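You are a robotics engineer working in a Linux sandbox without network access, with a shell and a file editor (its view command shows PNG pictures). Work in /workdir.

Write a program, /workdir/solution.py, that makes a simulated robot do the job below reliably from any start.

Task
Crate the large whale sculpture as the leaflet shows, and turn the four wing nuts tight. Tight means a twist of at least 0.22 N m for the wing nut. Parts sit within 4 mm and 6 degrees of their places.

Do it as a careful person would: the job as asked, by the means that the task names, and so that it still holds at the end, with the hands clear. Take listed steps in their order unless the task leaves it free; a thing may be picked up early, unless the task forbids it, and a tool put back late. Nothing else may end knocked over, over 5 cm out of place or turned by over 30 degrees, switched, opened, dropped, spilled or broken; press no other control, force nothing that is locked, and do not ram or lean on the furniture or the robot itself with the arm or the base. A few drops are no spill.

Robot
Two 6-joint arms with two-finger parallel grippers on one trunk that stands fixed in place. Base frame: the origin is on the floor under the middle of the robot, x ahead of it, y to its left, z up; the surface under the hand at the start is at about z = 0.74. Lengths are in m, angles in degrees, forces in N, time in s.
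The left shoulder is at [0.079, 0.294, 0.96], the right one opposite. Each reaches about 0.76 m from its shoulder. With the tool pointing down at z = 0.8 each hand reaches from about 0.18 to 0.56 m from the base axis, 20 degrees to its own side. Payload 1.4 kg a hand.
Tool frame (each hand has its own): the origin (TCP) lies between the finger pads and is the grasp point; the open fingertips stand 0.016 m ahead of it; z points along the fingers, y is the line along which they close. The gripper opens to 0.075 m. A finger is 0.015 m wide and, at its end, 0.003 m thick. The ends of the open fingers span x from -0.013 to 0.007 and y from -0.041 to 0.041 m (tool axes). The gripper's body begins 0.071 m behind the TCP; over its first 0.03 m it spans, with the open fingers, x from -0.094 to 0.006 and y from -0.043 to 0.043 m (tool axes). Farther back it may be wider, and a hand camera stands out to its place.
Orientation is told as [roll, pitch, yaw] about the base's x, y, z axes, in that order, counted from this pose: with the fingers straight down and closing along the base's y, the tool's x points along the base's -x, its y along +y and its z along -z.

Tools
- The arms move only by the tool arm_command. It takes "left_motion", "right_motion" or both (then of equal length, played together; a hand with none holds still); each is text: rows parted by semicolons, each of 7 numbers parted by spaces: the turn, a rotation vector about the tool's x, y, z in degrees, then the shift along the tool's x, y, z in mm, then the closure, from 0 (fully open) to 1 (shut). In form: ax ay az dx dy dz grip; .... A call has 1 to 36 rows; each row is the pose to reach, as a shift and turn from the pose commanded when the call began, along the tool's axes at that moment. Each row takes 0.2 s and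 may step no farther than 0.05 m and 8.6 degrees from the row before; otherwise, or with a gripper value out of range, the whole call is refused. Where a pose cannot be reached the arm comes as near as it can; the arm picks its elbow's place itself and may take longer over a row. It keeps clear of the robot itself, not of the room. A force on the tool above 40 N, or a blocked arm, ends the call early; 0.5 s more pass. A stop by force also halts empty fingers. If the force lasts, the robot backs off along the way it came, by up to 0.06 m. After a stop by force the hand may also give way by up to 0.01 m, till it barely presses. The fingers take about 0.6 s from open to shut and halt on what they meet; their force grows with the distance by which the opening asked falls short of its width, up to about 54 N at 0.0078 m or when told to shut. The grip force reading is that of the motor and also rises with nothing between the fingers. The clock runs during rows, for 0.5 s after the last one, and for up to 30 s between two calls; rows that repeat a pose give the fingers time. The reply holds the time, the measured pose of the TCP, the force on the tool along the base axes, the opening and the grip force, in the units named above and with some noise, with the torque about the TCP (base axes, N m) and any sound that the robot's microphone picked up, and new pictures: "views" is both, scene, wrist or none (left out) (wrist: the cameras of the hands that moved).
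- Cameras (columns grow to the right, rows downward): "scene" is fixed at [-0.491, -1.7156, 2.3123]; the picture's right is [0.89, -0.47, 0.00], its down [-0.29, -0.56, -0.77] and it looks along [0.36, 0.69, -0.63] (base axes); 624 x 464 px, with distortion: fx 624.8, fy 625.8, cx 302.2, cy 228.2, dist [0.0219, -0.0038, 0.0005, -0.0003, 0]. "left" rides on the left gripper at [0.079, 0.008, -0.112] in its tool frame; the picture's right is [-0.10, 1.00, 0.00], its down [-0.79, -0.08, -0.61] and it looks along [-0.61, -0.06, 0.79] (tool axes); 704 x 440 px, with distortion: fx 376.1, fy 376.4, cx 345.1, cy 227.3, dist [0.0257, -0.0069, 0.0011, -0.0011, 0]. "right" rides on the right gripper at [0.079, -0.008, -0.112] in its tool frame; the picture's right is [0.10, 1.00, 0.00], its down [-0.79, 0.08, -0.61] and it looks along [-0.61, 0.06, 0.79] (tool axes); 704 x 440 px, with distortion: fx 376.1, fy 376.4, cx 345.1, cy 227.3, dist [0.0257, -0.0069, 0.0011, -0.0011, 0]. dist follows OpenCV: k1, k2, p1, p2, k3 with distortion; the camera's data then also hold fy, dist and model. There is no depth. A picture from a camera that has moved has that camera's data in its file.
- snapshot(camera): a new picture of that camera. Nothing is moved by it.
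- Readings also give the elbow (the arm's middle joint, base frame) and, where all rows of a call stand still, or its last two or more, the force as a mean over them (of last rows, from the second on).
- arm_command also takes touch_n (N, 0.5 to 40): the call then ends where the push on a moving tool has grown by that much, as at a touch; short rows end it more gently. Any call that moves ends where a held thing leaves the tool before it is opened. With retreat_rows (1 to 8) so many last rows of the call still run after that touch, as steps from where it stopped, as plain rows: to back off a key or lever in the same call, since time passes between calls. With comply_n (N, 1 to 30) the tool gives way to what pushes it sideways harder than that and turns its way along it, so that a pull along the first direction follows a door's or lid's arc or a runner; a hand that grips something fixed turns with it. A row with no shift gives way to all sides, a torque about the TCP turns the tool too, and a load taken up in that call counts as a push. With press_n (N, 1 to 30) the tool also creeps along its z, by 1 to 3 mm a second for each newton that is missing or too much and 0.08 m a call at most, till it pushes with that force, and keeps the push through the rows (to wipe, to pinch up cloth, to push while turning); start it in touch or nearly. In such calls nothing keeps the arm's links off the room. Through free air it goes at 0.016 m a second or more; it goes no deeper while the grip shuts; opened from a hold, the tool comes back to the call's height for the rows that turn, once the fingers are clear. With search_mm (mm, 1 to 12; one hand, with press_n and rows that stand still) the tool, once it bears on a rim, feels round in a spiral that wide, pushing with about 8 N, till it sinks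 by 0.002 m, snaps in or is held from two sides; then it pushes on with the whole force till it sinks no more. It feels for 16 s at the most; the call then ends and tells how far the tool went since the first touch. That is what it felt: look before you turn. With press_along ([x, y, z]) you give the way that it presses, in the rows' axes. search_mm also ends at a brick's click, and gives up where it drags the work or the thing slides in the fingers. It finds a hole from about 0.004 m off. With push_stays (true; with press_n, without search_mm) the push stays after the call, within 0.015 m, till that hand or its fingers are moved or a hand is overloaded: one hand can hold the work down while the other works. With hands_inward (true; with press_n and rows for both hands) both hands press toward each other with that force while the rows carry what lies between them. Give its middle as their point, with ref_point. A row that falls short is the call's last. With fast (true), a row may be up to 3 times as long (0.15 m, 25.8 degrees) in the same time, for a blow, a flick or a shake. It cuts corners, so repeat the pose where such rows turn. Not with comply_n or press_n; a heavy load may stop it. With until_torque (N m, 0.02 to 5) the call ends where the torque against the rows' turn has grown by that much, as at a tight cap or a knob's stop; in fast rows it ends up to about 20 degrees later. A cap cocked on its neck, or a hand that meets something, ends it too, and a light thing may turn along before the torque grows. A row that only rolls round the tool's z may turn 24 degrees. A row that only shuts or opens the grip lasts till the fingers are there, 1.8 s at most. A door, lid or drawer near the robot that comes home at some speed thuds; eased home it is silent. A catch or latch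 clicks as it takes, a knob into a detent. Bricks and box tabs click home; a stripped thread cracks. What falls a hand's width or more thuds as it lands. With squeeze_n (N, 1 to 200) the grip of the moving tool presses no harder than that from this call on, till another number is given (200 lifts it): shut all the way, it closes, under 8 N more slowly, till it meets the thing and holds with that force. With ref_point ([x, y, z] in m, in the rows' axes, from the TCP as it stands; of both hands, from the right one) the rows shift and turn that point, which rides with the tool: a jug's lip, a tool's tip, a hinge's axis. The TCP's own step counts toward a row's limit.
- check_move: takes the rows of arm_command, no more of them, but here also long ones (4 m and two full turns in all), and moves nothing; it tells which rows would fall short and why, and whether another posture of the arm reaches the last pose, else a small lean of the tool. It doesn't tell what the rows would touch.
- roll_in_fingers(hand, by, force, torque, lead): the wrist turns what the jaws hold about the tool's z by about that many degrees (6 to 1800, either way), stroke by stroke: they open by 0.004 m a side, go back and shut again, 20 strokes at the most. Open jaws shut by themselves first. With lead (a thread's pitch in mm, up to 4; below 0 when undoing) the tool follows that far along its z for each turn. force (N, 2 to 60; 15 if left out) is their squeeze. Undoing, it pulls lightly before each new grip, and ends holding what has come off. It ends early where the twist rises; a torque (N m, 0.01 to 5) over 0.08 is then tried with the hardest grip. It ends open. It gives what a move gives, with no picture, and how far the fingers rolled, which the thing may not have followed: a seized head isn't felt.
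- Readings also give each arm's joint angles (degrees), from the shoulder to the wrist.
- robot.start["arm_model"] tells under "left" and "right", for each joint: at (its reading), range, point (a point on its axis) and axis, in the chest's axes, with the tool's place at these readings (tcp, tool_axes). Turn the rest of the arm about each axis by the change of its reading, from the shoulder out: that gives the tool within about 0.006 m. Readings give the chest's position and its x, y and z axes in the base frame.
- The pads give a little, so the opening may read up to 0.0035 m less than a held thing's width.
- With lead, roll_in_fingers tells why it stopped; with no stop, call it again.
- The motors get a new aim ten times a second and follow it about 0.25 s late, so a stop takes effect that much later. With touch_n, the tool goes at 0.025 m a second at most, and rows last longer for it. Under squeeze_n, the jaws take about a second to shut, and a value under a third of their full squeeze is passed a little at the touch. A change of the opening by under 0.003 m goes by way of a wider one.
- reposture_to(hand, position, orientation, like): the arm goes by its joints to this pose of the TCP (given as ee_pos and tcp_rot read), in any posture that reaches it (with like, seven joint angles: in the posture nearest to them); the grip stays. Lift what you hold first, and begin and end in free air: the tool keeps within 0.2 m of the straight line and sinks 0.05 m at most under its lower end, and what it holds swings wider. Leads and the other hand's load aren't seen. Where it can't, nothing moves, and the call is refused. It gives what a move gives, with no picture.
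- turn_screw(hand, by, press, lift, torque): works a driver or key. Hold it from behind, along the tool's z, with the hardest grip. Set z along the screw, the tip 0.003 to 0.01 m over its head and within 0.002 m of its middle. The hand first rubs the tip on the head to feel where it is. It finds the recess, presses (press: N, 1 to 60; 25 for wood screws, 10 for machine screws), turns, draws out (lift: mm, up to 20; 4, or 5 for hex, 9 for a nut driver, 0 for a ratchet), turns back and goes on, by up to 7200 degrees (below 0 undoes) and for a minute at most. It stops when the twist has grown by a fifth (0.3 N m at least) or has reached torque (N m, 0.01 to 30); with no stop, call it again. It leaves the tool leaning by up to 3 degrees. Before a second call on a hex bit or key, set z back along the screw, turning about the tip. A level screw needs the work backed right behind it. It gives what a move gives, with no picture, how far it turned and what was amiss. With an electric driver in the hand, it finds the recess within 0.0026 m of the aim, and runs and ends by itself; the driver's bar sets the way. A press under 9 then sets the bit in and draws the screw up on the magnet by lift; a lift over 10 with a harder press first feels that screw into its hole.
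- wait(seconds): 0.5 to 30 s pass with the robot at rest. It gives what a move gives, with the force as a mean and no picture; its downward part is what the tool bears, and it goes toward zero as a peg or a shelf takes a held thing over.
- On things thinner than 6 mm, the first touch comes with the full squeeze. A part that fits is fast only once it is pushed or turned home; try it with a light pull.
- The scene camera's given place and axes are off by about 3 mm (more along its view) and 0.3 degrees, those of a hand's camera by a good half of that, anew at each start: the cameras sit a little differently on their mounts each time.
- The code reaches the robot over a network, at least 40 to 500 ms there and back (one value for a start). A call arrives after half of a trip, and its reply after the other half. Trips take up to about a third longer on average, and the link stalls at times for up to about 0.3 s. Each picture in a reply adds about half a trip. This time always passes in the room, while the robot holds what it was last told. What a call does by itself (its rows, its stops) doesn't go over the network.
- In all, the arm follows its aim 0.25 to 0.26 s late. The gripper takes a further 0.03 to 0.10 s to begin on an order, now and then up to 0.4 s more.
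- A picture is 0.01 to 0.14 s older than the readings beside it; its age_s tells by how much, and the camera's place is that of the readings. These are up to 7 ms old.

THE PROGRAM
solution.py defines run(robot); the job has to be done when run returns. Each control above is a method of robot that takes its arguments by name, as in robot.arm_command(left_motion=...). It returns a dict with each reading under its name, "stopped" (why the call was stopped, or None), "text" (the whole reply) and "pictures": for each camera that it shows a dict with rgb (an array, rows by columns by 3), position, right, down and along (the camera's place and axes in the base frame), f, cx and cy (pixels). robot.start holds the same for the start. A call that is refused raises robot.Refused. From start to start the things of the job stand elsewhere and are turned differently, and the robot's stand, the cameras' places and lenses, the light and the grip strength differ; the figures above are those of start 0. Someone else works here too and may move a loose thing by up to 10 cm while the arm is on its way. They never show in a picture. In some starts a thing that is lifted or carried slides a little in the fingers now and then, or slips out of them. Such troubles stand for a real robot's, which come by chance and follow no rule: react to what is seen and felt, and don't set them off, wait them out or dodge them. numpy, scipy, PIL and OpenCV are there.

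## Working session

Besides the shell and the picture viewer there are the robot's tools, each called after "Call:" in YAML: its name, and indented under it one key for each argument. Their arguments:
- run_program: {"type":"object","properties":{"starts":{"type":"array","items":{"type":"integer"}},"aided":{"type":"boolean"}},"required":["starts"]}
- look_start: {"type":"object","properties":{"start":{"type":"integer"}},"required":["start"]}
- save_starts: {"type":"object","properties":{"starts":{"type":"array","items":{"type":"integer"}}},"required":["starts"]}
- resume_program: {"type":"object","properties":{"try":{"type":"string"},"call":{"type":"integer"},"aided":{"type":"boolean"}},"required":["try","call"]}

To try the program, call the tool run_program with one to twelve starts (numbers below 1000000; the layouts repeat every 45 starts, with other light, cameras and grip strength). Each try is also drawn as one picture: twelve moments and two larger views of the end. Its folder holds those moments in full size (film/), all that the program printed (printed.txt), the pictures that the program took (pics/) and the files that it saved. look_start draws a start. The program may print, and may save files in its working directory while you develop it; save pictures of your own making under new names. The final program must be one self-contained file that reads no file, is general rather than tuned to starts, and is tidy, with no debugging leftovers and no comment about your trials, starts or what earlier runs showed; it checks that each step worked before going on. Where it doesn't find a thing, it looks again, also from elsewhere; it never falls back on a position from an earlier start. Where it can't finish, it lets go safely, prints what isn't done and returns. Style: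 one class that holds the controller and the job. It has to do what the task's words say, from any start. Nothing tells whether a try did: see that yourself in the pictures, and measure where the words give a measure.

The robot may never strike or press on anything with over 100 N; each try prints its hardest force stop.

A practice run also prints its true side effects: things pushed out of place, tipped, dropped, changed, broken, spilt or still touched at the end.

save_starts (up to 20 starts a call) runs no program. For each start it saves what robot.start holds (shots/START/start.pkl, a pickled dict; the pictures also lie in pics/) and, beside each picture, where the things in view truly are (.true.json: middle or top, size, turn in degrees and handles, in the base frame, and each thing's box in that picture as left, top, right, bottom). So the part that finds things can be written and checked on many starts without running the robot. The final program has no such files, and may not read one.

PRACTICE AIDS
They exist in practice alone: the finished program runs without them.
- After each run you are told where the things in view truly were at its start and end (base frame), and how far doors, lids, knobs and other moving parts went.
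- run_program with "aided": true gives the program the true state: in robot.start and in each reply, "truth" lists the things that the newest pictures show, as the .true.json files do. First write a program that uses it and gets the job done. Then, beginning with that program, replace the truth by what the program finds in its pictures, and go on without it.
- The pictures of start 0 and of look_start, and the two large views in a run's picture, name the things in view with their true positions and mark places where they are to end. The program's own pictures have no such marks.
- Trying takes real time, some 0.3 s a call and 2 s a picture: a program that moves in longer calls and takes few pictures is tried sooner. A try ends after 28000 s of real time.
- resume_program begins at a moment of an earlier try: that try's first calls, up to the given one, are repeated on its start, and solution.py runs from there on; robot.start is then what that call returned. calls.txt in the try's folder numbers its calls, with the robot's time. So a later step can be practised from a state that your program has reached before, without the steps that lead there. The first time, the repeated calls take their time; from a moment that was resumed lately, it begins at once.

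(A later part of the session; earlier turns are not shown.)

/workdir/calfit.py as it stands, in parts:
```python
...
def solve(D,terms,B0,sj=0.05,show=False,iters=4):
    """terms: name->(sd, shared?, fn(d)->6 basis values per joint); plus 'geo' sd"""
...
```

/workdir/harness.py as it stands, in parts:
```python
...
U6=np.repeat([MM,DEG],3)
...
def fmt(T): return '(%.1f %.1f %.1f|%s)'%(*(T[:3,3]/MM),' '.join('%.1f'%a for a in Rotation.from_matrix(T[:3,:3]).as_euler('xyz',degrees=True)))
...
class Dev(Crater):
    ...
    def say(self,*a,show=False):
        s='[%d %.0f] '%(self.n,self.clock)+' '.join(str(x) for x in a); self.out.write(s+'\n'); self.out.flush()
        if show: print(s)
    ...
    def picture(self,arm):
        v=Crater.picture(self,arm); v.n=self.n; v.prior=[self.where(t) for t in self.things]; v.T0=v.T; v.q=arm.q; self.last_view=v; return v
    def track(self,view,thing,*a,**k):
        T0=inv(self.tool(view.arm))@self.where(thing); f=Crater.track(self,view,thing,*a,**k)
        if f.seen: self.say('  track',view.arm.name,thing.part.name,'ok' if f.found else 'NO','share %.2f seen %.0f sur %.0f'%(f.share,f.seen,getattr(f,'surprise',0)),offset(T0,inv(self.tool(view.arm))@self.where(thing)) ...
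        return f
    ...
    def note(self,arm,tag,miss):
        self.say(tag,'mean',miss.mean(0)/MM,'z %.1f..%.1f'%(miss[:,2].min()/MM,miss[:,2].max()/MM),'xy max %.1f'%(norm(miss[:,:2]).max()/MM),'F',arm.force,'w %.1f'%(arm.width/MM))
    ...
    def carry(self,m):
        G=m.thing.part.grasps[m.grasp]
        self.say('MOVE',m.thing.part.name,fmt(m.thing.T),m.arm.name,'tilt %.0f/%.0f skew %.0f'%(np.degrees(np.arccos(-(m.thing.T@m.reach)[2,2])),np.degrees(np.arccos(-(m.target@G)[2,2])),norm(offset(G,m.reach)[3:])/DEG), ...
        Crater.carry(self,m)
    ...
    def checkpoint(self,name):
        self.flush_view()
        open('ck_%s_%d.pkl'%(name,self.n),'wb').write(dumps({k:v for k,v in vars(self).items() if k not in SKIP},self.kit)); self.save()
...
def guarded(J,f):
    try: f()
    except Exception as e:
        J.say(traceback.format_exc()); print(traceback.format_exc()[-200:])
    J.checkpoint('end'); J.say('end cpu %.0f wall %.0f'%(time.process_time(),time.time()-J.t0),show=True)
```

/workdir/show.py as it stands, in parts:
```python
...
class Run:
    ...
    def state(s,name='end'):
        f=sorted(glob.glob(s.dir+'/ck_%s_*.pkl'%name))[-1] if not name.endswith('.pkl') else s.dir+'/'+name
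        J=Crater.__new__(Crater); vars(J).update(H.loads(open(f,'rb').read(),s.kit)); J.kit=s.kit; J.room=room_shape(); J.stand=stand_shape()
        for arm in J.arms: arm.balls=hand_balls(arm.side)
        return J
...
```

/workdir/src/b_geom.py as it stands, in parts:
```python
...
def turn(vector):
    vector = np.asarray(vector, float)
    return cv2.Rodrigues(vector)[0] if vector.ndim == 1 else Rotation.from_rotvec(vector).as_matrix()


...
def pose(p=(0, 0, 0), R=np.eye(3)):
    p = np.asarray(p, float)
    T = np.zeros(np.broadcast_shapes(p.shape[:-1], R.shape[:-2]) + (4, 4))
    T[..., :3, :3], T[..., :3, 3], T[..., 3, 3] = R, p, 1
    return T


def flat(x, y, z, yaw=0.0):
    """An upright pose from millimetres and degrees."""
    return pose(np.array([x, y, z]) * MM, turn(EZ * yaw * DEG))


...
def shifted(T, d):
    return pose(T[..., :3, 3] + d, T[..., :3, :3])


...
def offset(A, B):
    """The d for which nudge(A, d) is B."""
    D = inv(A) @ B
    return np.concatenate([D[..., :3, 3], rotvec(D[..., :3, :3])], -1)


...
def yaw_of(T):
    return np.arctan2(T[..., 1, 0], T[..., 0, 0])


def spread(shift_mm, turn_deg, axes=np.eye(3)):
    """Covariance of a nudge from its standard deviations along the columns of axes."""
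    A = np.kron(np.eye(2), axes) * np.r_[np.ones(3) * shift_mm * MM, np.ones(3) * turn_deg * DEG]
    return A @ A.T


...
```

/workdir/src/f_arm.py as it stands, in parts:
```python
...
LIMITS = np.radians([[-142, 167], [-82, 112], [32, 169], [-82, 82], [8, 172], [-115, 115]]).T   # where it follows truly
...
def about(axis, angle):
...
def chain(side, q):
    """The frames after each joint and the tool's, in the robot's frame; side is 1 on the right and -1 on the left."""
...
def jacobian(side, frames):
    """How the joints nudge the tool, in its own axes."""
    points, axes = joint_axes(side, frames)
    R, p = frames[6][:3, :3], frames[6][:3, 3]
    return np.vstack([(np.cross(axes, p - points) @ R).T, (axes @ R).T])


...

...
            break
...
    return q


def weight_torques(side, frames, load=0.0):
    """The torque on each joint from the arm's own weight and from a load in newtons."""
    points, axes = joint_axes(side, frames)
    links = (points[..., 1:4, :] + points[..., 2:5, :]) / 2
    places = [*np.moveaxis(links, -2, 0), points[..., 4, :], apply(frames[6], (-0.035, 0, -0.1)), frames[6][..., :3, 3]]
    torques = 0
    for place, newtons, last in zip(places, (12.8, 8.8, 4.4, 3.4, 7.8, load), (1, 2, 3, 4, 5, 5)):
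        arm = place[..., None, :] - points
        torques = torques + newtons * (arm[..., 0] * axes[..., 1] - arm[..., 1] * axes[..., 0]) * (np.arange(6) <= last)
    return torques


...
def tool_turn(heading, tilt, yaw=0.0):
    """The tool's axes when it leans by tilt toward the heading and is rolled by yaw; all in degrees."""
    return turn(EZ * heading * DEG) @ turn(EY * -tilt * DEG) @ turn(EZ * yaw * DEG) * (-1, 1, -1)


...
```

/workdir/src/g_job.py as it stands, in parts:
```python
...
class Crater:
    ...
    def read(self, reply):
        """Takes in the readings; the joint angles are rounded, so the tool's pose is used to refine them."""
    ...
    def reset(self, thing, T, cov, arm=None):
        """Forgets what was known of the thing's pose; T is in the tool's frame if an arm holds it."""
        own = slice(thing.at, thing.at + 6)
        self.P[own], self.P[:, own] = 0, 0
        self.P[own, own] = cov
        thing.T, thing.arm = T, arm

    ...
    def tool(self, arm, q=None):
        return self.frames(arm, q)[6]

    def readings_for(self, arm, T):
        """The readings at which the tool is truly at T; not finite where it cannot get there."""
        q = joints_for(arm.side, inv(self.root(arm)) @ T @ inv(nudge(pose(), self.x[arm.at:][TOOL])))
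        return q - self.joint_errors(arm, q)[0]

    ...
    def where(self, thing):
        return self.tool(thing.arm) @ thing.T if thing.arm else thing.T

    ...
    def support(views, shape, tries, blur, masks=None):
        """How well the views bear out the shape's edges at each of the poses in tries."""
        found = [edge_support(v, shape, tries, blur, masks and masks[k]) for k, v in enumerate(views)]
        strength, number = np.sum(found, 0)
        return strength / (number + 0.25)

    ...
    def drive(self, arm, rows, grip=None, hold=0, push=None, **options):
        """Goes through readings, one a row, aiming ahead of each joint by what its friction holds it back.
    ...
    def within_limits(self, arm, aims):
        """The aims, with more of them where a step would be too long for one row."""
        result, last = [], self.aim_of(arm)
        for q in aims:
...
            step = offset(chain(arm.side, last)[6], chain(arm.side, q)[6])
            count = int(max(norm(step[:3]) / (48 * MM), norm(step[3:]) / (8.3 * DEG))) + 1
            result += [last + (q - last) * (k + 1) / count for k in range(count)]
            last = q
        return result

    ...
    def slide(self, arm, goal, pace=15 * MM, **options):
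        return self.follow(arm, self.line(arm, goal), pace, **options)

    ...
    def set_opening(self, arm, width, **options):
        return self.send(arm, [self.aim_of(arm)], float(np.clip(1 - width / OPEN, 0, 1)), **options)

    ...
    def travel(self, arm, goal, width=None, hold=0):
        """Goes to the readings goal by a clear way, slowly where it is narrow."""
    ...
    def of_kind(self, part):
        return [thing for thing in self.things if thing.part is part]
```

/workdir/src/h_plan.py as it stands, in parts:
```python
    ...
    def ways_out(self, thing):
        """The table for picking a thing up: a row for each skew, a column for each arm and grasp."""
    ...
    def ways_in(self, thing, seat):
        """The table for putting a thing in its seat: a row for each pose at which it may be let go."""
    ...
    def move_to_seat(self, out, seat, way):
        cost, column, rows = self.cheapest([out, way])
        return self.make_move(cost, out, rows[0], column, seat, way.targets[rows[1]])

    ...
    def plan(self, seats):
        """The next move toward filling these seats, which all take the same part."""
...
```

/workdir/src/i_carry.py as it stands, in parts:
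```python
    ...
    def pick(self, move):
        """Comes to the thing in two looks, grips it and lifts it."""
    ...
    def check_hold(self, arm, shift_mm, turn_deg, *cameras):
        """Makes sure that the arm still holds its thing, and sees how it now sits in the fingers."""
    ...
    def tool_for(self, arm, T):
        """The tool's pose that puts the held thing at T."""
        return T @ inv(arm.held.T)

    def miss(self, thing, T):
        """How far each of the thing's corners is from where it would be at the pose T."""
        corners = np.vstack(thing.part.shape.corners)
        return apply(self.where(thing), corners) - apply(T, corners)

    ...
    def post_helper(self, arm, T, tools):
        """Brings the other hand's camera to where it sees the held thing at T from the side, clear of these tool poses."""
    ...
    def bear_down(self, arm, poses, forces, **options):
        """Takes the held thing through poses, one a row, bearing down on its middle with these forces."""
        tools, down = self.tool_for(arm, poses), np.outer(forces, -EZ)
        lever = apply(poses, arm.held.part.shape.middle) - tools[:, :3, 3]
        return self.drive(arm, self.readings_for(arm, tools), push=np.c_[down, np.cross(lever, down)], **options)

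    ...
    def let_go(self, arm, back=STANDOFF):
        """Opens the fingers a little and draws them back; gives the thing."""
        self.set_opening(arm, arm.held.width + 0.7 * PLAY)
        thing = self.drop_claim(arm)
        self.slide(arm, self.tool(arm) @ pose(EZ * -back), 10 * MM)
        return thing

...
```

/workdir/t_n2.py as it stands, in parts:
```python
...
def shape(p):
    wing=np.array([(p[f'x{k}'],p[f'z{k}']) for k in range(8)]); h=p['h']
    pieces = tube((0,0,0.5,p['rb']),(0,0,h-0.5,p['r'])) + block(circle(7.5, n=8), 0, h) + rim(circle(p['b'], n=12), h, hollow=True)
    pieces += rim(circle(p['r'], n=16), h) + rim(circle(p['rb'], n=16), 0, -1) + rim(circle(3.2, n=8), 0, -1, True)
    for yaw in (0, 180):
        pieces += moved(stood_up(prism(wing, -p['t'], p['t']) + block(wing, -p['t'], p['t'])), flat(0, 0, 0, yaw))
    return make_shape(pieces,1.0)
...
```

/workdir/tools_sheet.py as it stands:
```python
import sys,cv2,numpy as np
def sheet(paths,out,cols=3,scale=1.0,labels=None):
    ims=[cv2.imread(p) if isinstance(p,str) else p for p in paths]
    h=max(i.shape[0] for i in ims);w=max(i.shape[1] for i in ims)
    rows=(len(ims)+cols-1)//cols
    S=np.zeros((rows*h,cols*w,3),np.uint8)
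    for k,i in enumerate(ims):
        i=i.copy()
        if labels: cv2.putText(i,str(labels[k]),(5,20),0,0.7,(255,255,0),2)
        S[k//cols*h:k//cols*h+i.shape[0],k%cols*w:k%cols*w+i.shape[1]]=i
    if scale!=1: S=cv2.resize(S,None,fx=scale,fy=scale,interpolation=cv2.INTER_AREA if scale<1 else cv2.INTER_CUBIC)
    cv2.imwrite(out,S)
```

```bash
cd /workdir; python - <<'E'
import re
p='src/f_arm.py'; s=open(p).read()
s=s.replace('''def weight_torques(''','''def within_range(side, q):
    """The posture within the joints' range that puts the tool nearest to where q puts it."""
    goal, weights = chain(side, q)[6], np.repeat([1 / MM, 1 / DEG], 3)
    held = np.zeros(6, bool)
    for _ in range(5):
        clipped = np.clip(q, *LIMITS)
        held, q = held | (clipped != q), clipped
        if not held.any():
            break
        frames = chain(side, q)
        A = (jacobian(side, frames) * weights[:, None])[:, ~held]
        q[~held] += np.linalg.solve(A.T @ A + 100 * np.eye(A.shape[1]), A.T @ (offset(frames[6], goal) * weights))
    return q


def weight_torques(''')
open(p,'w').write(s)
p='src/g_job.py'; s=open(p).read()
s=s.replace('''            q = np.clip(q, LIMITS[0] - 1.5 * DEG, LIMITS[1] + 1.5 * DEG)
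''','''            q = within_range(arm.side, q)
''')
open(p,'w').write(s)
E
python - <<'E'
import sys; sys.path.insert(0,'/workdir')
from dev import *
for q in ([10,50,20,70,80,10],[10,50,14,85,60,10],[10,20,70,88,90,0],[10,20,70,60,90,120]):
    q=np.radians(q); r=within_range(1,q); print(np.degrees(r).round(1),offset(chain(1,q)[6],chain(1,r)[6])/U6)
E
cat > solution.py <<'E'
import sys
sys.path.insert(0,'/workdir')
from harness import *
def run(robot):
    J=Dev(robot,resume='/workdir/runs/016_start8/ck_low_286.pkl')
    def job():
        m=J.plan(J.steps['lid']); J.carry(m); J.checkpoint('lid')
        J.say('done',m.thing.part.name,fmt(m.thing.T),'lost' if m.thing.lost else '',show=True)
    guarded(J,job)
E
```

```text
[10.  44.1 32.  62.6 80.  10.2] [ 0.2979 -0.0435 -0.0143 -0.1968 -1.2673  0.0335]
[ 7.8 41.7 32.  82.  54.4  9.6] [25.9005 -4.7106 -9.7793 -3.7379  5.2771  4.9069]
[10.  15.1 76.2 82.  90.  -0. ] [ 0.2905 -0.      0.9432  0.     -4.6857  0.    ]
[  9.1  20.9  68.6  60.6  88.1 115. ] [-0.4438  0.2481 -0.004   0.7459  1.2664 -4.2115]
```

Call:
resume_program:
  try: "016_start8"
  call: 286

```text
start 8: the program ran to its end; ended at 585 s after 25 calls; force stops 0; side effects: none; picture: runs/021_start8/film.png
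truly, at the start (base frame, m): foam cradle middle [0.561, 0.03, 0.758], turned 168.0 degrees; foam cradle middle [0.53, -0.169, 0.758], turned 77.0 degrees; large whale sculpture middle [0.601, 0.342, 0.761], turned -160.0 degrees; corner post middle [0.434, -0.201, 0.787], turned -114.0 degrees; corner post middle [0.34, -0.238, 0.787], turned 93.0 degrees; corner post middle [0.579, -0.341, 0.787], turned -77.0 degrees; corner post middle [0.61, -0.145, 0.787], turned 56.0 degrees; long slat middle [0.323, 0.275, 0.768], turned 0.0 degrees; long slat middle [0.323, 0.241, 0.768], turned 0.0 degrees; long slat middle [0.323, 0.207, 0.768], turned 0.0 degrees; long slat middle [0.323, 0.173, 0.768], turned 0.0 degrees; short slat middle [0.411, 0.459, 0.768], turned -5.0 degrees; short slat middle [0.408, 0.425, 0.768], turned -5.0 degrees; short slat middle [0.406, 0.392, 0.768], turned -5.0 degrees; short slat middle [0.403, 0.358, 0.768], turned -5.0 degrees; crate lid middle [0.369, -0.463, 0.756], turned -179.0 degrees
truly, at the end (base frame, m): foam cradle middle [0.41, -0.076, 0.779], turned -180.0 degrees; foam cradle middle [0.409, 0.01, 0.779], turned 0.0 degrees; large whale sculpture middle [0.409, -0.014, 0.801], turned -90.0 degrees; corner post middle [0.345, 0.106, 0.809], turned -90.0 degrees; corner post middle [0.346, -0.131, 0.808], turned 0.0 degrees; corner post middle [0.472, -0.13, 0.809], turned 91.0 degrees; corner post middle [0.472, 0.106, 0.808], turned 179.0 degrees; long slat middle [0.322, 0.275, 0.768], turned 0.0 degrees; long slat middle [0.323, 0.241, 0.768], turned 0.0 degrees; long slat middle [0.346, -0.013, 0.788], turned -90.0 degrees; long slat middle [0.323, 0.173, 0.768], turned 0.0 degrees; short slat middle [0.411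, 0.459, 0.768], turned -5.0 degrees; short slat middle [0.408, 0.425, 0.768], turned -5.0 degrees; short slat middle [0.406, 0.392, 0.768], turned -5.0 degrees; short slat middle [0.403, 0.358, 0.768], turned -5.0 degrees; crate lid middle [0.409, -0.012, 0.872], turned -90.0 degrees
resumed /workdir/runs/016_start8/ck_low_286.pkl 535.4 535.4
[311 584] done lid (-0.0 0.4 91.1|-0.0 0.0 90.0) 
[311 584] end cpu 4 wall 39
```

```bash
cd /workdir; grep -v track runs/021_start8/trace.txt; ls runs/021_start8; python show.py 021_start8 295-311 4 0.5
```

```text
[286 535] MOVE lid (-40.0 -450.2 -25.6|-0.1 0.0 1.2) right tilt 6/6 skew 0 pinch [ 0.  0. 23.] cost 0.0 seat (0.0 0.0 90.2|0.0 0.0 90.0)
[290 547] settle 1.02 in 0
[293 551] settle 0.51 in 2
[294 552] grip w 21.6
[304 574] peck mean [ -1.58  -1.21 -10.22] z -11.8..-8.7 xy max 2.2 F [ 2.3  1.3 -0.8] w 21.6
[306 576] entered mean [ -1.85  -1.3  -10.42] z -12.0..-8.8 xy max 2.5 F [ 1.67  1.02 -1.17] w 21.6
[307 579] bottom mean [-0.11  0.23 -0.43] z -0.8..-0.1 xy max 0.5 F [0.9 0.8 4.6] w 21.6
[311 584] left mean [-0.05  0.43  0.94] z 0.8..1.1 xy max 0.5 F [ 0.39 -0.24 -0.82] w 28.8
[311 584] done lid (-0.0 0.4 91.1|-0.0 0.0 90.0) 
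[311 584] end cpu 4 wall 39
calls.txt
ck_end_311.pkl
ck_lid_311.pkl
film
film.png
log.pkl
pics
printed.txt
solution.py
trace.txt
```

View /workdir/tmp/a.png

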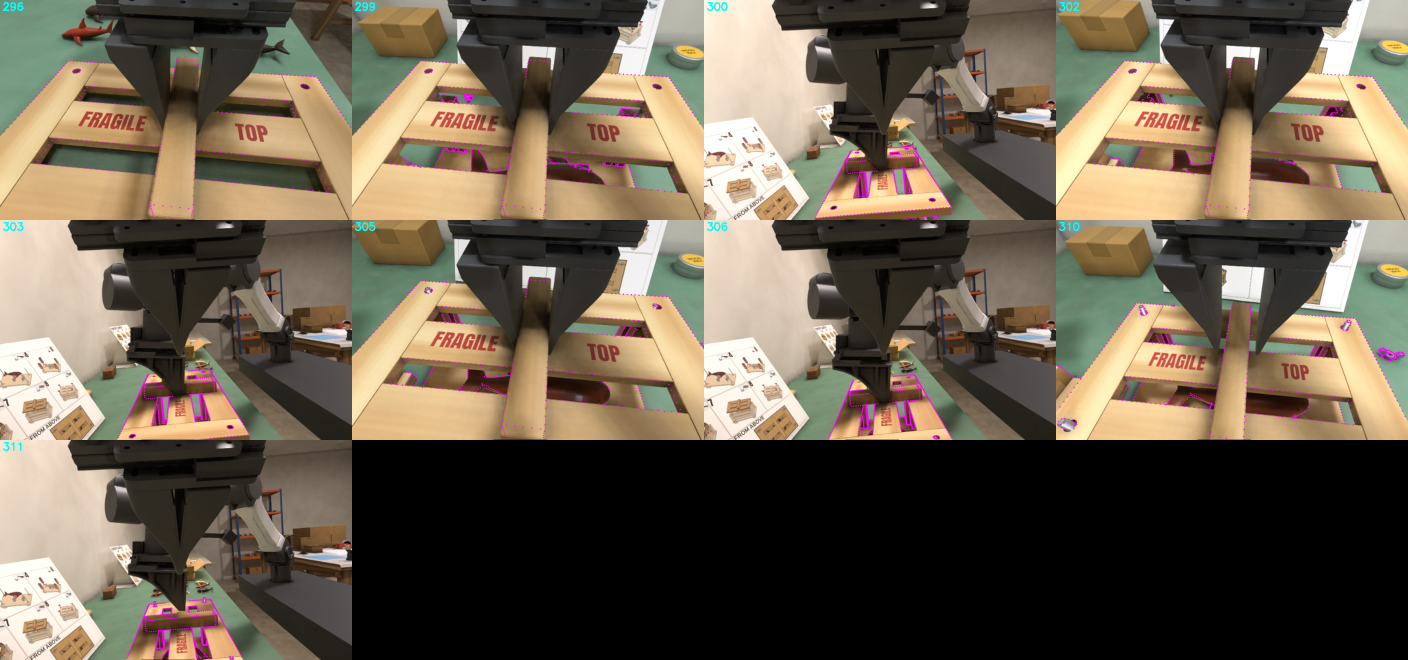

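```bash
cd /workdir; python t_c.py 021_start8 297-309 | grep " r "; python -c "
from show import *
R=Run('021_start8'); J=R.state()
seats=J.steps['wing nuts']
for t in J.of_kind(J.kit.nut):
    o=J.ways_out(t)
    for s in seats:
        w=J.ways_in(t,s); m=J.move_to_seat(o,s,w); G=t.part.grasps[m.grasp]
        print(fmt(t.T),fmt(s.T),m.arm.name,'%.1f'%m.cost,'tilt %.0f'%np.degrees(np.arccos(-G[2,2])),t.part.widths[m.grasp])
"
```

```text
298 r 25 q [38. 42. 60. 69. 92. 43.] dq [ 71.62  11.54 -52.72  38.12  -2.47 -16.98] lead [ 0.21  0.2  -0.61  0.1   0.02  0.28] p [ -0.42  -0.82 152.67] F [ 0.  -0.6 -2.5]
299 r  1 q [38. 42. 60. 69. 92. 43.] dq [-0.04  0.05  0.01 -0.   -0.04 -0.01] lead [ 0.25  0.15 -0.62  0.11  0.06  0.29] p [ -0.33  -1.03 152.29] F [-2.6 -0.8 -1.8]
301 r  2 q [38. 42. 62. 67. 92. 43.] dq [ 0.1   0.52  1.41 -1.11 -0.19  0.09] lead [ 0.2  -0.27  0.45 -0.5  -0.41  0.17] p [ -2.44  -1.05 142.7 ] F [ 0.1 -0.4 -0.9]
302 r  1 q [38. 42. 62. 67. 92. 43.] dq [ 0.01  0.01 -0.02  0.03 -0.    0.  ] lead [ 0.19 -0.29  0.47 -0.53 -0.41  0.17] p [ -2.51  -1.03 142.68] F [-0.1  0.  -2.2]
304 r  9 q [38. 42. 65. 65. 91. 43.] dq [ 0.08  0.06  2.97 -2.85 -0.2   0.01] lead [ 0.15 -0.58 -0.35  0.44 -0.06  0.24] p [ -3.63  -0.97 129.02] F [ 2.3  1.3 -0.8]
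305 r  1 q [38. 42. 65. 65. 91. 43.] dq [-0.   -0.02  0.03 -0.04 -0.   -0.  ] lead [ 0.15 -0.56 -0.38  0.48 -0.06  0.25] p [ -3.61  -0.95 129.  ] F [ 2.2  2.  -1.8]
307 r  6 q [39. 42. 67. 61. 92. 43.] dq [ 0.1   0.13  2.31 -3.03  0.21  0.07] lead [ 0.08  0.71  0.91 -0.48  0.3   0.22] p [ -2.24   0.41 117.44] F [0.9 0.8 4.6]
308 r  1 q [39. 42. 67. 61. 92. 43.] dq [-0.01 -0.03  0.06 -0.12 -0.09 -0.05] lead [ 0.09  0.74  0.85 -0.36  0.4   0.28] p [ -2.13   0.67 117.38] F [1.6 0.6 2.9]
309 r  5 q [39. 41. 62. 68. 92. 43.] dq [ 0.17 -1.76 -5.12  6.55  0.11  0.16] lead [ 0.23 -0.56 -1.13  0.71  0.11  0.3 ] p [ -5.73  -0.12 152.48] F [-0.5 -0.1 -0.8]
(-133.3 126.3 -25.6|0.1 -0.0 71.1) (63.0 118.0 109.5|0.0 0.0 0.0) left 1.5 tilt 24 0.016
(-133.3 126.3 -25.6|0.1 -0.0 71.1) (63.0 -118.0 109.5|0.0 0.0 0.0) right 3.2 tilt 0 0.016
(-133.3 126.3 -25.6|0.1 -0.0 71.1) (-63.0 118.0 109.5|0.0 0.0 0.0) left 1.5 tilt 24 0.016
(-133.3 126.3 -25.6|0.1 -0.0 71.1) (-63.0 -118.0 109.5|0.0 0.0 0.0) left 1.6 tilt 24 0.016
(165.8 3.6 -26.0|0.1 -0.0 0.5) (63.0 118.0 109.5|0.0 0.0 0.0) right 3.0 tilt 42 0.0356
(165.8 3.6 -26.0|0.1 -0.0 0.5) (63.0 -118.0 109.5|0.0 0.0 0.0) right 3.0 tilt 42 0.0356
(165.8 3.6 -26.0|0.1 -0.0 0.5) (-63.0 118.0 109.5|0.0 0.0 0.0) right 3.0 tilt 42 0.0356
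(165.8 3.6 -26.0|0.1 -0.0 0.5) (-63.0 -118.0 109.5|0.0 0.0 0.0) right 3.0 tilt 42 0.0356
(127.2 -261.4 -26.0|-0.1 0.0 77.9) (63.0 118.0 109.5|0.0 0.0 0.0) right 2.7 tilt 30 0.0356
(127.2 -261.4 -26.0|-0.1 0.0 77.9) (63.0 -118.0 109.5|0.0 0.0 0.0) right 1.0 tilt 0 0.016
(127.2 -261.4 -26.0|-0.1 0.0 77.9) (-63.0 118.0 109.5|0.0 0.0 0.0) right 1.2 tilt 6 0.016
(127.2 -261.4 -26.0|-0.1 0.0 77.9) (-63.0 -118.0 109.5|0.0 0.0 0.0) right 1.0 tilt 0 0.016
(191.8 150.7 -25.9|0.0 -0.0 16.7) (63.0 118.0 109.5|0.0 0.0 0.0) left 2.7 tilt 30 0.0356
(191.8 150.7 -25.9|0.0 -0.0 16.7) (63.0 -118.0 109.5|0.0 0.0 0.0) left 2.8 tilt 36 0.0356
(191.8 150.7 -25.9|0.0 -0.0 16.7) (-63.0 118.0 109.5|0.0 0.0 0.0) left 2.7 tilt 30 0.0356
(191.8 150.7 -25.9|0.0 -0.0 16.7) (-63.0 -118.0 109.5|0.0 0.0 0.0) left 2.7 tilt 30 0.0356
```

```bash
cd /workdir; cat > solution.py <<'E'
import sys
sys.path.insert(0,'/workdir')
from harness import *
def run(robot):
    J=Dev(robot,resume='/workdir/runs/021_start8/ck_lid_311.pkl')
    def job():
        seat=J.steps['wing nuts'][3]; thing=J.of_kind(J.kit.nut)[2]
        m=J.move_to_seat(J.ways_out(thing),seat,J.ways_in(thing,seat)); arm=m.arm
        J.pick(m)
        way=inv(seat.T)@m.target; mouth=shifted(m.target,EZ*seat.rise)
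        hover,low=J.tool_for(arm,shifted(mouth,EZ*12*MM)),J.tool_for(arm,m.target)
        cams=J.post_helper(arm,mouth,np.array([low,low@pose(EZ*-STANDOFF),hover]))
        J.travel(arm,J.readings_for(arm,hover))
        J.check_hold(arm,1.5,3.0,*cams)
        J.slide(arm,J.tool_for(arm,shifted(mouth,EZ*4*MM)),6*MM)
        J.check_hold(arm,0.15,0.15,*cams)
        J.note(arm,'hover',J.miss(thing,mouth)); J.checkpoint('hover')
        lead=np.zeros(3)
        for k in range(4):
            poses=shifted(mouth,lead+np.outer((4,4,2.7,1.4,0,-1.2,-2.4,-3,-3),EZ*MM))
            poses[0]=shifted(J.where(thing),EZ*(3*MM-J.miss(thing,mouth)[:,2].min()))
            J.bear_down(arm,poses,np.array([0,0,0,0,0,0.3,0.6,1,1])*3)
            J.note(arm,'peck',J.miss(thing,mouth))
            J.check_hold(arm,0.3,0.5,*cams); miss=J.miss(thing,mouth); J.note(arm,'seen',miss)
            lead=np.clip(lead-0.35*miss.mean(0)*(1,1,0),-3*MM,3*MM)
            J.say(J.log[-1][3].get('truth'))
            J.checkpoint('peck')
    guarded(J,job)
E
```

```text
(no output)
```

Call:
resume_program:
  try: "021_start8"
  call: 311
  aided: true

```text
start 8: the program ran to its end; ended at 640 s after 30 calls; force stops 0; side effects: crate nut is still touched; picture: runs/022_start8/film.png
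truly, at the start (base frame, m): foam cradle middle [0.561, 0.03, 0.758], turned 168.0 degrees; foam cradle middle [0.53, -0.169, 0.758], turned 77.0 degrees; large whale sculpture middle [0.601, 0.342, 0.761], turned -160.0 degrees; corner post middle [0.434, -0.201, 0.787], turned -114.0 degrees; corner post middle [0.34, -0.238, 0.787], turned 93.0 degrees; corner post middle [0.579, -0.341, 0.787], turned -77.0 degrees; corner post middle [0.61, -0.145, 0.787], turned 56.0 degrees; long slat middle [0.323, 0.275, 0.768], turned 0.0 degrees; long slat middle [0.323, 0.241, 0.768], turned 0.0 degrees; long slat middle [0.323, 0.207, 0.768], turned 0.0 degrees; long slat middle [0.323, 0.173, 0.768], turned 0.0 degrees; short slat middle [0.411, 0.459, 0.768], turned -5.0 degrees; short slat middle [0.408, 0.425, 0.768], turned -5.0 degrees; short slat middle [0.406, 0.392, 0.768], turned -5.0 degrees; short slat middle [0.403, 0.358, 0.768], turned -5.0 degrees; crate lid middle [0.369, -0.463, 0.756], turned -179.0 degrees
truly, at the end (base frame, m): foam cradle middle [0.409, 0.01, 0.779], turned 0.0 degrees; large whale sculpture middle [0.409, -0.014, 0.801], turned -90.0 degrees; corner post middle [0.345, 0.106, 0.808], turned -90.0 degrees; corner post middle [0.345, -0.13, 0.808], turned 0.0 degrees; corner post middle [0.471, -0.13, 0.808], turned 91.0 degrees; corner post middle [0.472, 0.106, 0.808], turned 179.0 degrees; long slat middle [0.322, 0.275, 0.768], turned 0.0 degrees; long slat middle [0.323, 0.241, 0.768], turned 0.0 degrees; long slat middle [0.345, -0.013, 0.788], turned -90.0 degrees; long slat middle [0.323, 0.173, 0.768], turned 0.0 degrees; short slat middle [0.411, 0.459, 0.768], turned -5.0 degrees; short slat middle [0.408,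 0.425, 0.768], turned -5.0 degrees; short slat middle [0.406, 0.392, 0.768], turned -5.0 degrees; short slat middle [0.403, 0.358, 0.768], turned -5.0 degrees; crate lid middle [0.409, -0.012, 0.872], turned -90.0 degrees; wing nut middle [0.276, 0.114, 0.749], turned -109.0 degrees
resumed /workdir/runs/021_start8/ck_lid_311.pkl 584.3 584.3
[341 640] end cpu 5 wall 66
```

```bash
cd /workdir; cut -c1-420 runs/022_start8/trace.txt | grep -v "track.*\(base\|post\)"; ls runs/022_start8/*.pkl; python show.py 022_start8 326-335 3 2 230,60,460,230
```

```text
[313 591]   track right nut ok share 0.93 seen 58 sur 1 [-0.76  0.76 -0.04 -0.01  0.01 -0.22]
[315 594]   track right nut ok share 0.91 seen 76 sur 10 [ 1.06  0.69  1.19 -0.03 -0.01  0.23]
[316 595] settle 2.06 in 1
[319 599] settle 2.27 in 2
[320 600] grip w 15.1
[322 603]   track right nut ok share 0.75 seen 62 sur 7 [-2.98 -0.06 -0.94 -0.08  0.25 -0.53]
[325 611]   track right lid ok share 0.84 seen 371 sur 3 [ 0.51 -0.15 -0.52 -0.03  0.02  0.01]
[325 611]   track right nut ok share 0.76 seen 63 sur 0 [-0.07 -0.14  0.02  0.16 -0.25 -0.22]
[326 613]   track left lid ok share 0.89 seen 125 sur 2 [-0.13 -0.33  0.29  0.04 -0.15 -0.02]
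[326 613]   track left nut NO share 0.93 seen 6 sur 0 [0. 0. 0. 0. 0. 0.]
[328 616]   track right lid ok share 0.82 seen 338 sur 1 [-0.19  0.05  0.25 -0.01 -0.02 -0.04]
[328 616]   track right nut ok share 0.84 seen 63 sur 2 [-0.26 -0.06 -0.01  0.27  1.91 -0.2 ]
[329 617]   track left lid ok share 0.89 seen 121 sur 3 [-0.16 -0.27  0.1   0.02 -0.05 -0.05]
[329 617]   track left nut NO share 1.00 seen 6 sur 0 [0. 0. 0. 0. 0. 0.]
[329 617] hover mean [-1.02 -0.56  2.44] z 1.7..3.2 xy max 1.5 F [-1.18 -0.29 -0.05] w 15.1
[330 620] peck mean [-0.13 -1.33 -0.58] z -0.7..-0.5 xy max 1.4 F [0.7 0.5 7. ] w 15.1
[331 621]   track right lid ok share 0.82 seen 330 sur 15 [ 0.15  0.21 -0.7   0.01  0.05  0.08]
[331 621]   track right nut ok share 0.88 seen 63 sur 0 [-0.09 -0.    0.02  0.17  0.57  0.13]
[332 623]   track left lid ok share 0.88 seen 120 sur 3 [ 0.08 -0.08 -0.12  0.   -0.03 -0.  ]
[332 623]   track left nut NO share 0.92 seen 5 sur 1 [0. 0. 0. 0. 0. 0.]
[332 623] seen mean [ 0.03 -1.59 -0.02] z -0.3..0.3 xy max 1.7 F [0.93 0.31 6.1 ] w 15.1
[332 623] [{'name': 'foam cradle', 'centre': [0.41, -0.076, 0.779], 'size': [0.058, 0.016, 0.036], 'yaw': -180.0, 'tilt': 0, 'foot_top_z': [0.761, 0.797]}, {'name': 'foam cradle', 'centre': [0.409, 0.01, 0.779], 'size': [0.058, 0.016, 0.036], 'yaw': 0.0, 'tilt': 0, 'foot_top_z': [0.761, 0.797]}, {'name': 'large whale sculpture', 'centre': [0.409, -0.014, 0.801], 'size': [0.166, 0.1, 0.041], 'yaw': -90.0, 'tilt': 4, '
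[333 626] peck mean [-0.96 -0.46 -4.57] z -4.7..-4.4 xy max 1.2 F [1.5 0.7 3.2] w 15.1
[334 627]   track right lid ok share 0.80 seen 315 sur 6 [-0.01  0.05  0.17 -0.03 -0.17  0.01]
[334 627]   track right nut ok share 0.80 seen 63 sur 0 [-0.06 -0.04  0.12  0.09  0.06 -0.04]
[335 628]   track left lid ok share 0.83 seen 116 sur 5 [ 0.26  0.28  0.03 -0.   -0.05 -0.02]
[335 628]   track left lid ok share 0.83 seen 116 sur 5 [ 0.26  0.28  0.03 -0.   -0.05 -0.02]
[335 628]   track left nut NO share 0.93 seen 6 sur 1 [0. 0. 0. 0. 0. 0.]
[335 628] seen mean [-1.03 -0.43 -4.57] z -4.7..-4.4 xy max 1.2 F [1.   0.12 3.58] w 15.1
[335 628] [{'name': 'foam cradle', 'centre': [0.409, -0.076, 0.779], 'size': [0.058, 0.016, 0.036], 'yaw': 180.0, 'tilt': 0, 'foot_top_z': [0.761, 0.797]}, {'name': 'foam cradle', 'centre': [0.409, 0.01, 0.779], 'size': [0.058, 0.016, 0.036], 'yaw': 0.0, 'tilt': 0, 'foot_top_z': [0.761, 0.797]}, {'name': 'large whale sculpture', 'centre': [0.409, -0.013, 0.801], 'size': [0.166, 0.1, 0.041], 'yaw': -90.0, 'tilt': 4, '
[336 632] peck mean [-1.    0.07 -4.67] z -4.9..-4.5 xy max 1.1 F [ 0.8 -0.4  4.4] w 15.1
[337 633]   track right lid ok share 0.81 seen 318 sur 1 [ 0.11  0.06 -0.09 -0.02  0.01 -0.  ]
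[337 633]   track right nut ok share 0.82 seen 63 sur 0 [-0.04 -0.03  0.07  0.08  0.06 -0.02]
[338 634]   track left lid ok share 0.88 seen 116 sur 5 [ 0.2  -0.07 -0.26  0.    0.04 -0.12]
[338 634]   track left nut NO share 0.84 seen 5 sur 0 [0. 0. 0. 0. 0. 0.]
[338 634] seen mean [-0.76 -0.07 -4.57] z -4.8..-4.4 xy max 0.9 F [1.75 0.19 4.23] w 15.1
[338 634] [{'name': 'foam cradle', 'centre': [0.409, -0.076, 0.779], 'size': [0.058, 0.016, 0.036], 'yaw': 180.0, 'tilt': 0, 'foot_top_z': [0.761, 0.797]}, {'name': 'foam cradle', 'centre': [0.409, 0.01, 0.779], 'size': [0.058, 0.016, 0.036], 'yaw': 0.0, 'tilt': 0, 'foot_top_z': [0.761, 0.797]}, {'name': 'large whale sculpture', 'centre': [0.409, -0.014, 0.801], 'size': [0.166, 0.1, 0.041], 'yaw': -90.0, 'tilt': 4, '
[339 637] peck mean [-0.56 -0.81 -4.57] z -4.7..-4.4 xy max 1.1 F [0.2 0.  4.3] w 15.1
[340 638]   track right lid ok share 0.80 seen 316 sur 1 [-0.14 -0.01 -0.04  0.01 -0.01  0.02]
[340 638]   track right nut ok share 0.81 seen 63 sur 0 [-0.1  -0.02  0.08  0.08  0.11 -0.03]
[341 640]   track left lid ok share 0.88 seen 115 sur 0 [ 0.   -0.03 -0.05  0.01  0.   -0.02]
[341 640]   track left nut NO share 0.92 seen 5 sur 0 [0. 0. 0. 0. 0. 0.]
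[341 640] seen mean [-0.69 -0.68 -4.52] z -4.7..-4.3 xy max 1.1 F [ 0.23 -0.12  3.93] w 15.1
[341 640] [{'name': 'foam cradle', 'centre': [0.409, -0.076, 0.779], 'size': [0.058, 0.016, 0.036], 'yaw': -180.0, 'tilt': 0, 'foot_top_z': [0.761, 0.797]}, {'name': 'foam cradle', 'centre': [0.409, 0.01, 0.779], 'size': [0.058, 0.016, 0.036], 'yaw': 0.0, 'tilt': 0, 'foot_top_z': [0.761, 0.797]}, {'name': 'large whale sculpture', 'centre': [0.409, -0.014, 0.801], 'size': [0.166, 0.1, 0.041], 'yaw': -90.0, 'tilt': 4, 
[341 640] end cpu 5 wall 66
runs/022_start8/ck_end_341.pkl
runs/022_start8/ck_hover_329.pkl
runs/022_start8/ck_peck_332.pkl
runs/022_start8/ck_peck_335.pkl
runs/022_start8/ck_peck_338.pkl
runs/022_start8/ck_peck_341.pkl
runs/022_start8/log.pkl
```

View /workdir/tmp/a.png

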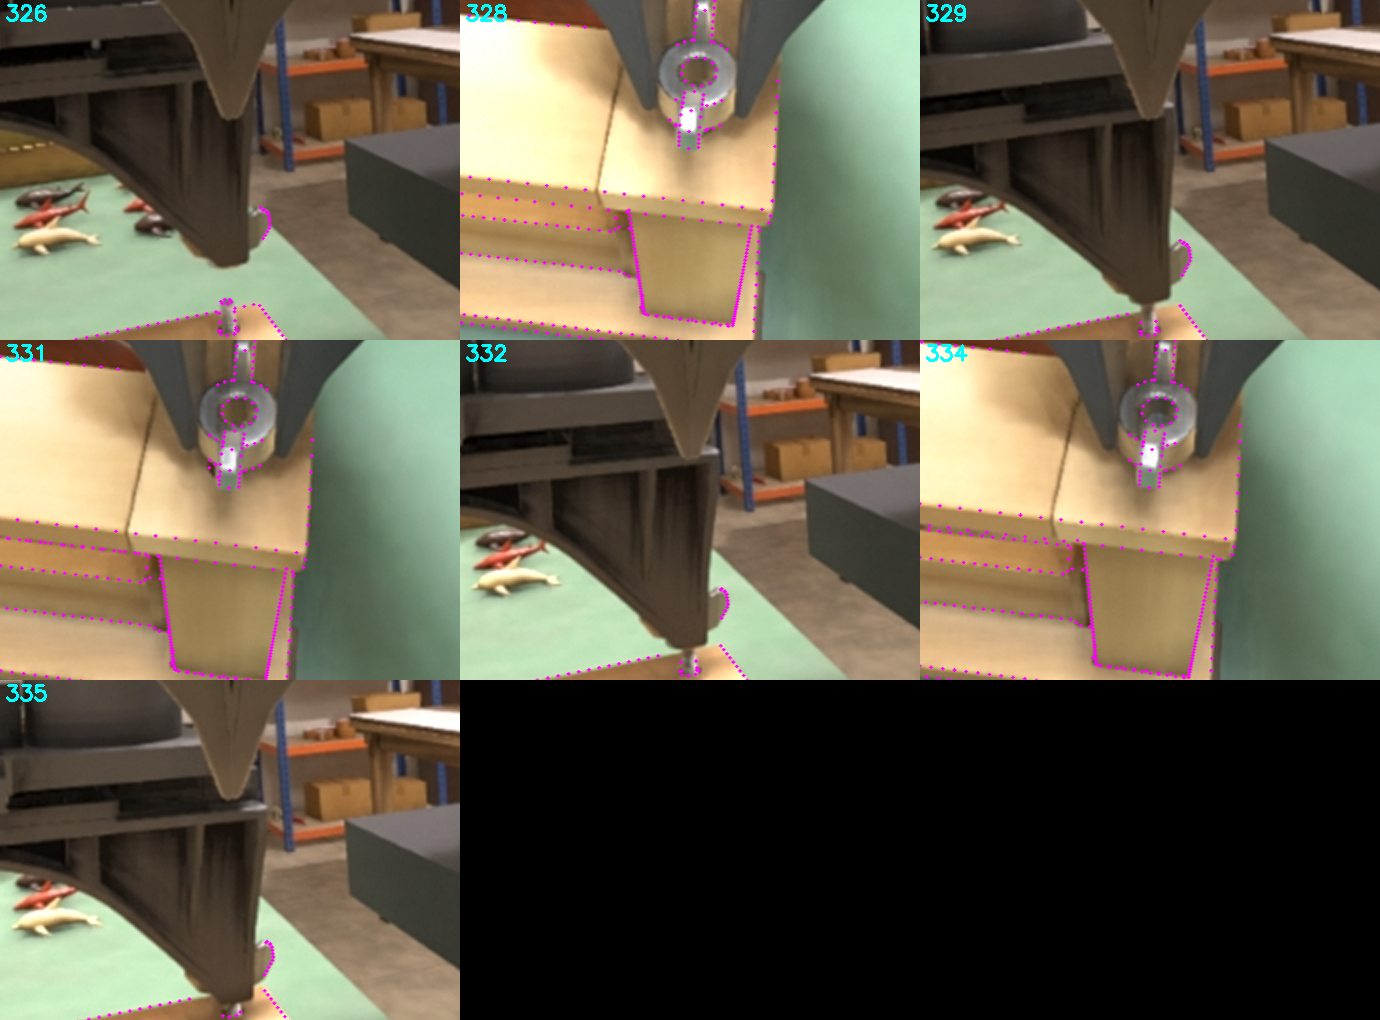

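```bash
cd /workdir; python - <<'E'
from show import *
R=Run('022_start8')
for e in R.log[-3:]:
    print(e[0],[t['name'] for t in e[3]['truth']]); print([t for t in e[3]['truth'] if 'nut' in t['name']])
print(R.log[-1][3]['text'][:1500])
print([k for k in R.log[-1][3]])
E
python t_c.py 022_start8 314-321
```

```text
339 ['foam cradle', 'foam cradle', 'large whale sculpture', 'corner post', 'corner post', 'corner post', 'corner post', 'long slat', 'long slat', 'long slat', 'long slat', 'short slat', 'short slat', 'short slat', 'short slat', 'crate lid']
[]
340 ['foam cradle', 'foam cradle', 'large whale sculpture', 'corner post', 'corner post', 'corner post', 'corner post', 'long slat', 'long slat', 'long slat', 'long slat', 'short slat', 'short slat', 'short slat', 'short slat', 'crate lid']
[]
341 ['foam cradle', 'foam cradle', 'large whale sculpture', 'corner post', 'corner post', 'corner post', 'corner post', 'long slat', 'long slat', 'long slat', 'long slat', 'short slat', 'short slat', 'short slat', 'short slat', 'crate lid']
[]
clock: 639.8
left_ee_pos: [0.3764, 0.0122, 0.9935]
left_tcp_rot: [-0.1, -51.0, -101.6]
left_wrist_force: [-2.7, 0.5, -1.1]
left_mean force: [-1.24, 0.53, -0.18]
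left_torque: [-0.04, 0.02, -0.01]
left_gripper_width: 0.0
left_grip_force: 37.5
left_joint angles: [29.2, 19.5, 0.0, 85.8, 54.3, 42.1, -63.4]
left_elbow: [0.1513, 0.2482, 1.2089]
right_ee_pos: [0.342, -0.118, 0.891]
right_tcp_rot: [2.9, -4.5, -4.1]
right_wrist_force: [0.8, -0.2, 4.3]
right_mean force: [0.23, -0.12, 3.93]
right_torque: [-0.03, 0.04, -0.01]
right_gripper_width: 0.0151
right_grip_force: 50.8
right_joint angles: [28.7, 19.6, 0.0, 101.5, 53.5, 90.0, 32.7]
right_elbow: [0.1596, -0.2489, 1.2093]
left joints allow a turn about the tool's z of: [50.0, -190.0]
chest position: [0.0, 0.0002, 0.96]
chest axes: [[1.0, 0.0, 0.0], [0.0, 1.0, 0.0], [0.0, 0.0, 1.0]]
['stopped', 'text', 'clock', 'left_ee_pos', 'left_tcp_rot', 'left_wrist_force', 'left_mean force', 'left_torque', 'left_gripper_width', 'left_grip_force', 'left_joint angles', 'left_elbow', 'right_ee_pos', 'right_tcp_rot', 'right_wrist_force', 'right_mean force', 'right_torque', 'right_gripper_width', 'right_grip_force', 'right_joint angles', 'right_elbow', "left joints allow a turn about the tool's z of", 'chest position', 'chest axes', 'truth']
314 r  4 q [  7.  53.  70.  53.  88. -66.] dq [ -0.56   4.15  14.7  -18.12   0.06  -0.6 ] lead [ 0.45  0.94 -0.01 -0.03 -0.19  0.34] p [ 125.69 -264.68   29.9 ] F [-0.1 -0.2  1.1]
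315 r  1 q [  7.  53.  70.  53.  88. -66.] dq [ 0.01 -0.    0.    0.03 -0.02 -0.05] lead [ 0.44  0.94 -0.01 -0.07 -0.17  0.39] p [ 125.57 -264.57   29.89] F [-0.1 -0.1  0. ]
316 r  1 q [  7.  53.  70.  53.  88. -66.] dq [ 0.31  0.18  0.09 -0.02  0.01  0.25] lead [ 0.41  0.79 -0.58  0.49  0.27  0.18] p [ 124.45 -264.25   27.73] F [-4.2 -1.7  0. ]
317 r  5 q [  8.  56.  72.  47.  88. -65.] dq [ 0.49  3.44  1.82 -5.18  0.14  0.29] lead [ 0.11  0.76  0.27 -0.14  0.13 -0.12] p [ 124.57 -261.67   -6.5 ] F [-1.1 -0.4  1.1]
318 r  1 q [  8.  57.  72.  47.  88. -66.] dq [-0.19  0.03  0.38 -0.26 -0.09 -0.55] lead [-0.16  0.75 -0.07  0.1  -0.27 -0.14] p [ 123.71 -262.43   -8.25] F [-2.1 -0.3  1.3]
319 r  1 q [  8.  56.  72.  47.  88. -66.] dq [-0.14 -0.05 -0.04  0.2  -0.17  0.18] lead [ 0.01  0.64 -0.74  0.41 -0.01  0.26] p [ 123.26 -262.55   -7.75] F [-2.2  0.4  0.5]
320 r  1 q [  8.  57.  71.  48.  88. -65.] dq [ 0.1   0.41 -0.85  0.62  0.08  0.25] lead [-0.09  0.23  0.11 -0.21 -0.08  0.01] p [ 124.08 -262.16   -7.7 ] F [-2.8 -0.7  0.4]
321 r  2 q [  8.  56.  70.  52.  88. -65.] dq [-0.14 -1.16 -1.64  3.79 -0.09 -0.  ] lead [ 0.05 -1.19 -0.02 -0.01  0.02  0.02] p [ 121.73 -262.72    7.92] F [2.6 0.9 0.1]
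```

```bash
cd /workdir; cat > solution.py <<'E'
import sys
sys.path.insert(0,'/workdir')
from harness import *
def see_nut(J,arm,thing,seat):
    view=J.picture(arm); J.track(view,J.base); J.track(view,J.of_kind(J.kit.lid)[0]); view.T=J.tool(arm)@arm.mount
    tries=np.array([flat(*seat.T[:2,3]/MM,z,yaw) for z in np.arange(98,112,1.0) for yaw in range(0,180,5)])
    T=tries[J.support([view],thing.part.shape,tries,2).argmax()]
    J.reset(thing,T,spread(np.array([0.4,0.4,1.5]),np.array([1.5,1.5,6])))
    f=J.track(view,thing); J.say('NUT',fmt(thing.T),f.found,'%.2f'%f.share,show=True)
def run(robot):
    J=Dev(robot,resume='/workdir/runs/022_start8/ck_peck_341.pkl')
    def job():
        seat=J.steps['wing nuts'][3]; arm=J.right; thing=arm.held
        T=J.where(thing); T0=pose((*seat.T[:2,3],T[2,3]-0.001),turn(EZ*yaw_of(T)))
        for k in range(2):
            poses=T0@about(2,-np.radians(np.arange(1,10)*5+45*k))
            J.bear_down(arm,poses,np.full(9,3.0)); J.say('turned',fmt(J.where(thing)),arm.force,arm.torque,arm.q/DEG,show=True)
        J.check_hold(arm,0.3,0.5); J.say('seen',fmt(J.where(thing)),show=True)
        J.let_go(arm); see_nut(J,arm,thing,seat); J.checkpoint('on')
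        J.set_opening(arm,0.0)
        R=tool_turn(20,21); c=np.array([*seat.T[:2,3],0.109])
        def tip(a,z=0): return pose(c+turn(EZ*20*DEG)@np.array([0.0187*np.cos(a),0.0145*np.sin(a),z])-R@np.array([0.001,0,0.016]),R)
        for rnd in range(4):
            a0=yaw_of(thing.T)-20*DEG+np.pi/2
            J.slide(arm,tip(a0,0.03)); J.slide(arm,tip(a0),8*MM)
            for part in range(2):
                poses=np.array([tip(a0-a) for a in np.arange(1,13)*np.pi/6])
                s=J.drive(arm,J.readings_for(arm,poses)); J.say('crank',s,offset(poses[-1],J.tool(arm))/U6,arm.force,show=True)
            J.slide(arm,tip(a0,0.03)); see_nut(J,arm,thing,seat); J.checkpoint('crank')
    guarded(J,job)
E
```

```text
(no output)
```

Call:
resume_program:
  try: "022_start8"
  call: 341
  aided: true

```text
start 8: the program ran to its end; ended at 709 s after 31 calls; force stops 0; side effects: none; picture: runs/023_start8/film.png
truly, at the start (base frame, m): foam cradle middle [0.561, 0.03, 0.758], turned 168.0 degrees; foam cradle middle [0.53, -0.169, 0.758], turned 77.0 degrees; large whale sculpture middle [0.601, 0.342, 0.761], turned -160.0 degrees; corner post middle [0.434, -0.201, 0.787], turned -114.0 degrees; corner post middle [0.34, -0.238, 0.787], turned 93.0 degrees; corner post middle [0.579, -0.341, 0.787], turned -77.0 degrees; corner post middle [0.61, -0.145, 0.787], turned 56.0 degrees; long slat middle [0.323, 0.275, 0.768], turned 0.0 degrees; long slat middle [0.323, 0.241, 0.768], turned 0.0 degrees; long slat middle [0.323, 0.207, 0.768], turned 0.0 degrees; long slat middle [0.323, 0.173, 0.768], turned 0.0 degrees; short slat middle [0.411, 0.459, 0.768], turned -5.0 degrees; short slat middle [0.408, 0.425, 0.768], turned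 -5.0 degrees; short slat middle [0.406, 0.392, 0.768], turned -5.0 degrees; short slat middle [0.403, 0.358, 0.768], turned -5.0 degrees; crate lid middle [0.369, -0.463, 0.756], turned -179.0 degrees
truly, at the end (base frame, m): foam cradle middle [0.409, -0.078, 0.779], turned -180.0 degrees; foam cradle middle [0.409, 0.009, 0.779], turned 0.0 degrees; large whale sculpture middle [0.409, -0.015, 0.801], turned -90.0 degrees; corner post middle [0.345, 0.105, 0.808], turned -90.0 degrees; corner post middle [0.346, -0.132, 0.808], turned 0.0 degrees; corner post middle [0.472, -0.131, 0.808], turned 91.0 degrees; corner post middle [0.472, 0.105, 0.808], turned 179.0 degrees; long slat middle [0.322, 0.275, 0.768], turned 0.0 degrees; long slat middle [0.323, 0.241, 0.768], turned 0.0 degrees; long slat middle [0.346, -0.014, 0.788], turned -90.0 degrees; long slat middle [0.323, 0.173, 0.768], turned 0.0 degrees; short slat middle [0.411, 0.459, 0.768], turned -5.0 degrees; short slat middle [0.408, 0.425, 0.768], turned -5.0 degrees; short slat middle [0.406, 0.392, 0.768], turned -5.0 degrees; short slat middle [0.403, 0.358, 0.768], turned -5.0 degrees; crate lid middle [0.409, -0.013, 0.872], turned -90.0 degrees
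resumed /workdir/runs/022_start8/ck_peck_341.pkl 639.8 639.8
[342 643] turned (-64.5 -117.8 106.8|-0.5 -0.0 -44.8) [1.3 1.4 3.6] [ 0.06 -0.06  0.08] [ 25.29  15.71 106.51  54.    90.89  74.15]
[343 645] turned (-64.1 -117.1 106.8|-0.5 0.8 -86.3) [1.5 1.4 4.2] [-0.16 -0.22  0.04] [ 24.29  10.78 112.8   54.29  89.12 114.56]
[344 646] seen (-63.7 -116.8 108.1|-0.3 0.2 -86.2)
[347 651] NUT (-63.2 -118.1 105.9|-0.4 -0.8 93.8) True 0.91
[351 665] crank None [ 1.61  1.37  0.25 -0.32  0.1  -0.27] [-1.2 -1.9  0.7]
[352 668] crank None [-1.36  0.25  0.52  0.16 -0.06 -0.04] [-2.1 -2.3 -1.1]
[354 671] NUT (-62.9 -118.2 106.1|-0.1 -0.5 60.3) True 0.87
[357 678] crank None [-0.33 -0.13  1.08  0.23 -0.15 -0.11] [-2.2 -1.5 -1.2]
[358 681] crank None [ 0.65 -0.24  0.74 -0.   -0.39 -0.23] [-1.2 -0.9 -1.1]
[360 684] NUT (-63.0 -118.3 106.4|-0.7 -0.7 38.8) True 0.90
[363 690] crank None [-0.33 -0.78  1.09  0.09 -0.12  0.01] [-2.3 -2.2 -0.8]
[364 694] crank None [ 1.56 -0.18  1.11  0.11  0.31 -0.07] [-2.6 -2.1 -0.7]
[366 696] NUT (-63.1 -118.0 105.9|0.5 -1.6 35.3) True 0.86
[369 703] crank None [-9.13 -5.   -4.42  1.45 -2.44 -0.27] [-1.9 -2.2  4.1]
[370 706] crank None [-7.7  -6.43 -4.74  1.14 -1.69  0.25] [-1.9 -5.3  8. ]
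[372 709] NUT (-63.0 -118.2 105.7|0.3 -0.3 14.7) True 0.80
[372 709] end cpu 3 wall 65
```

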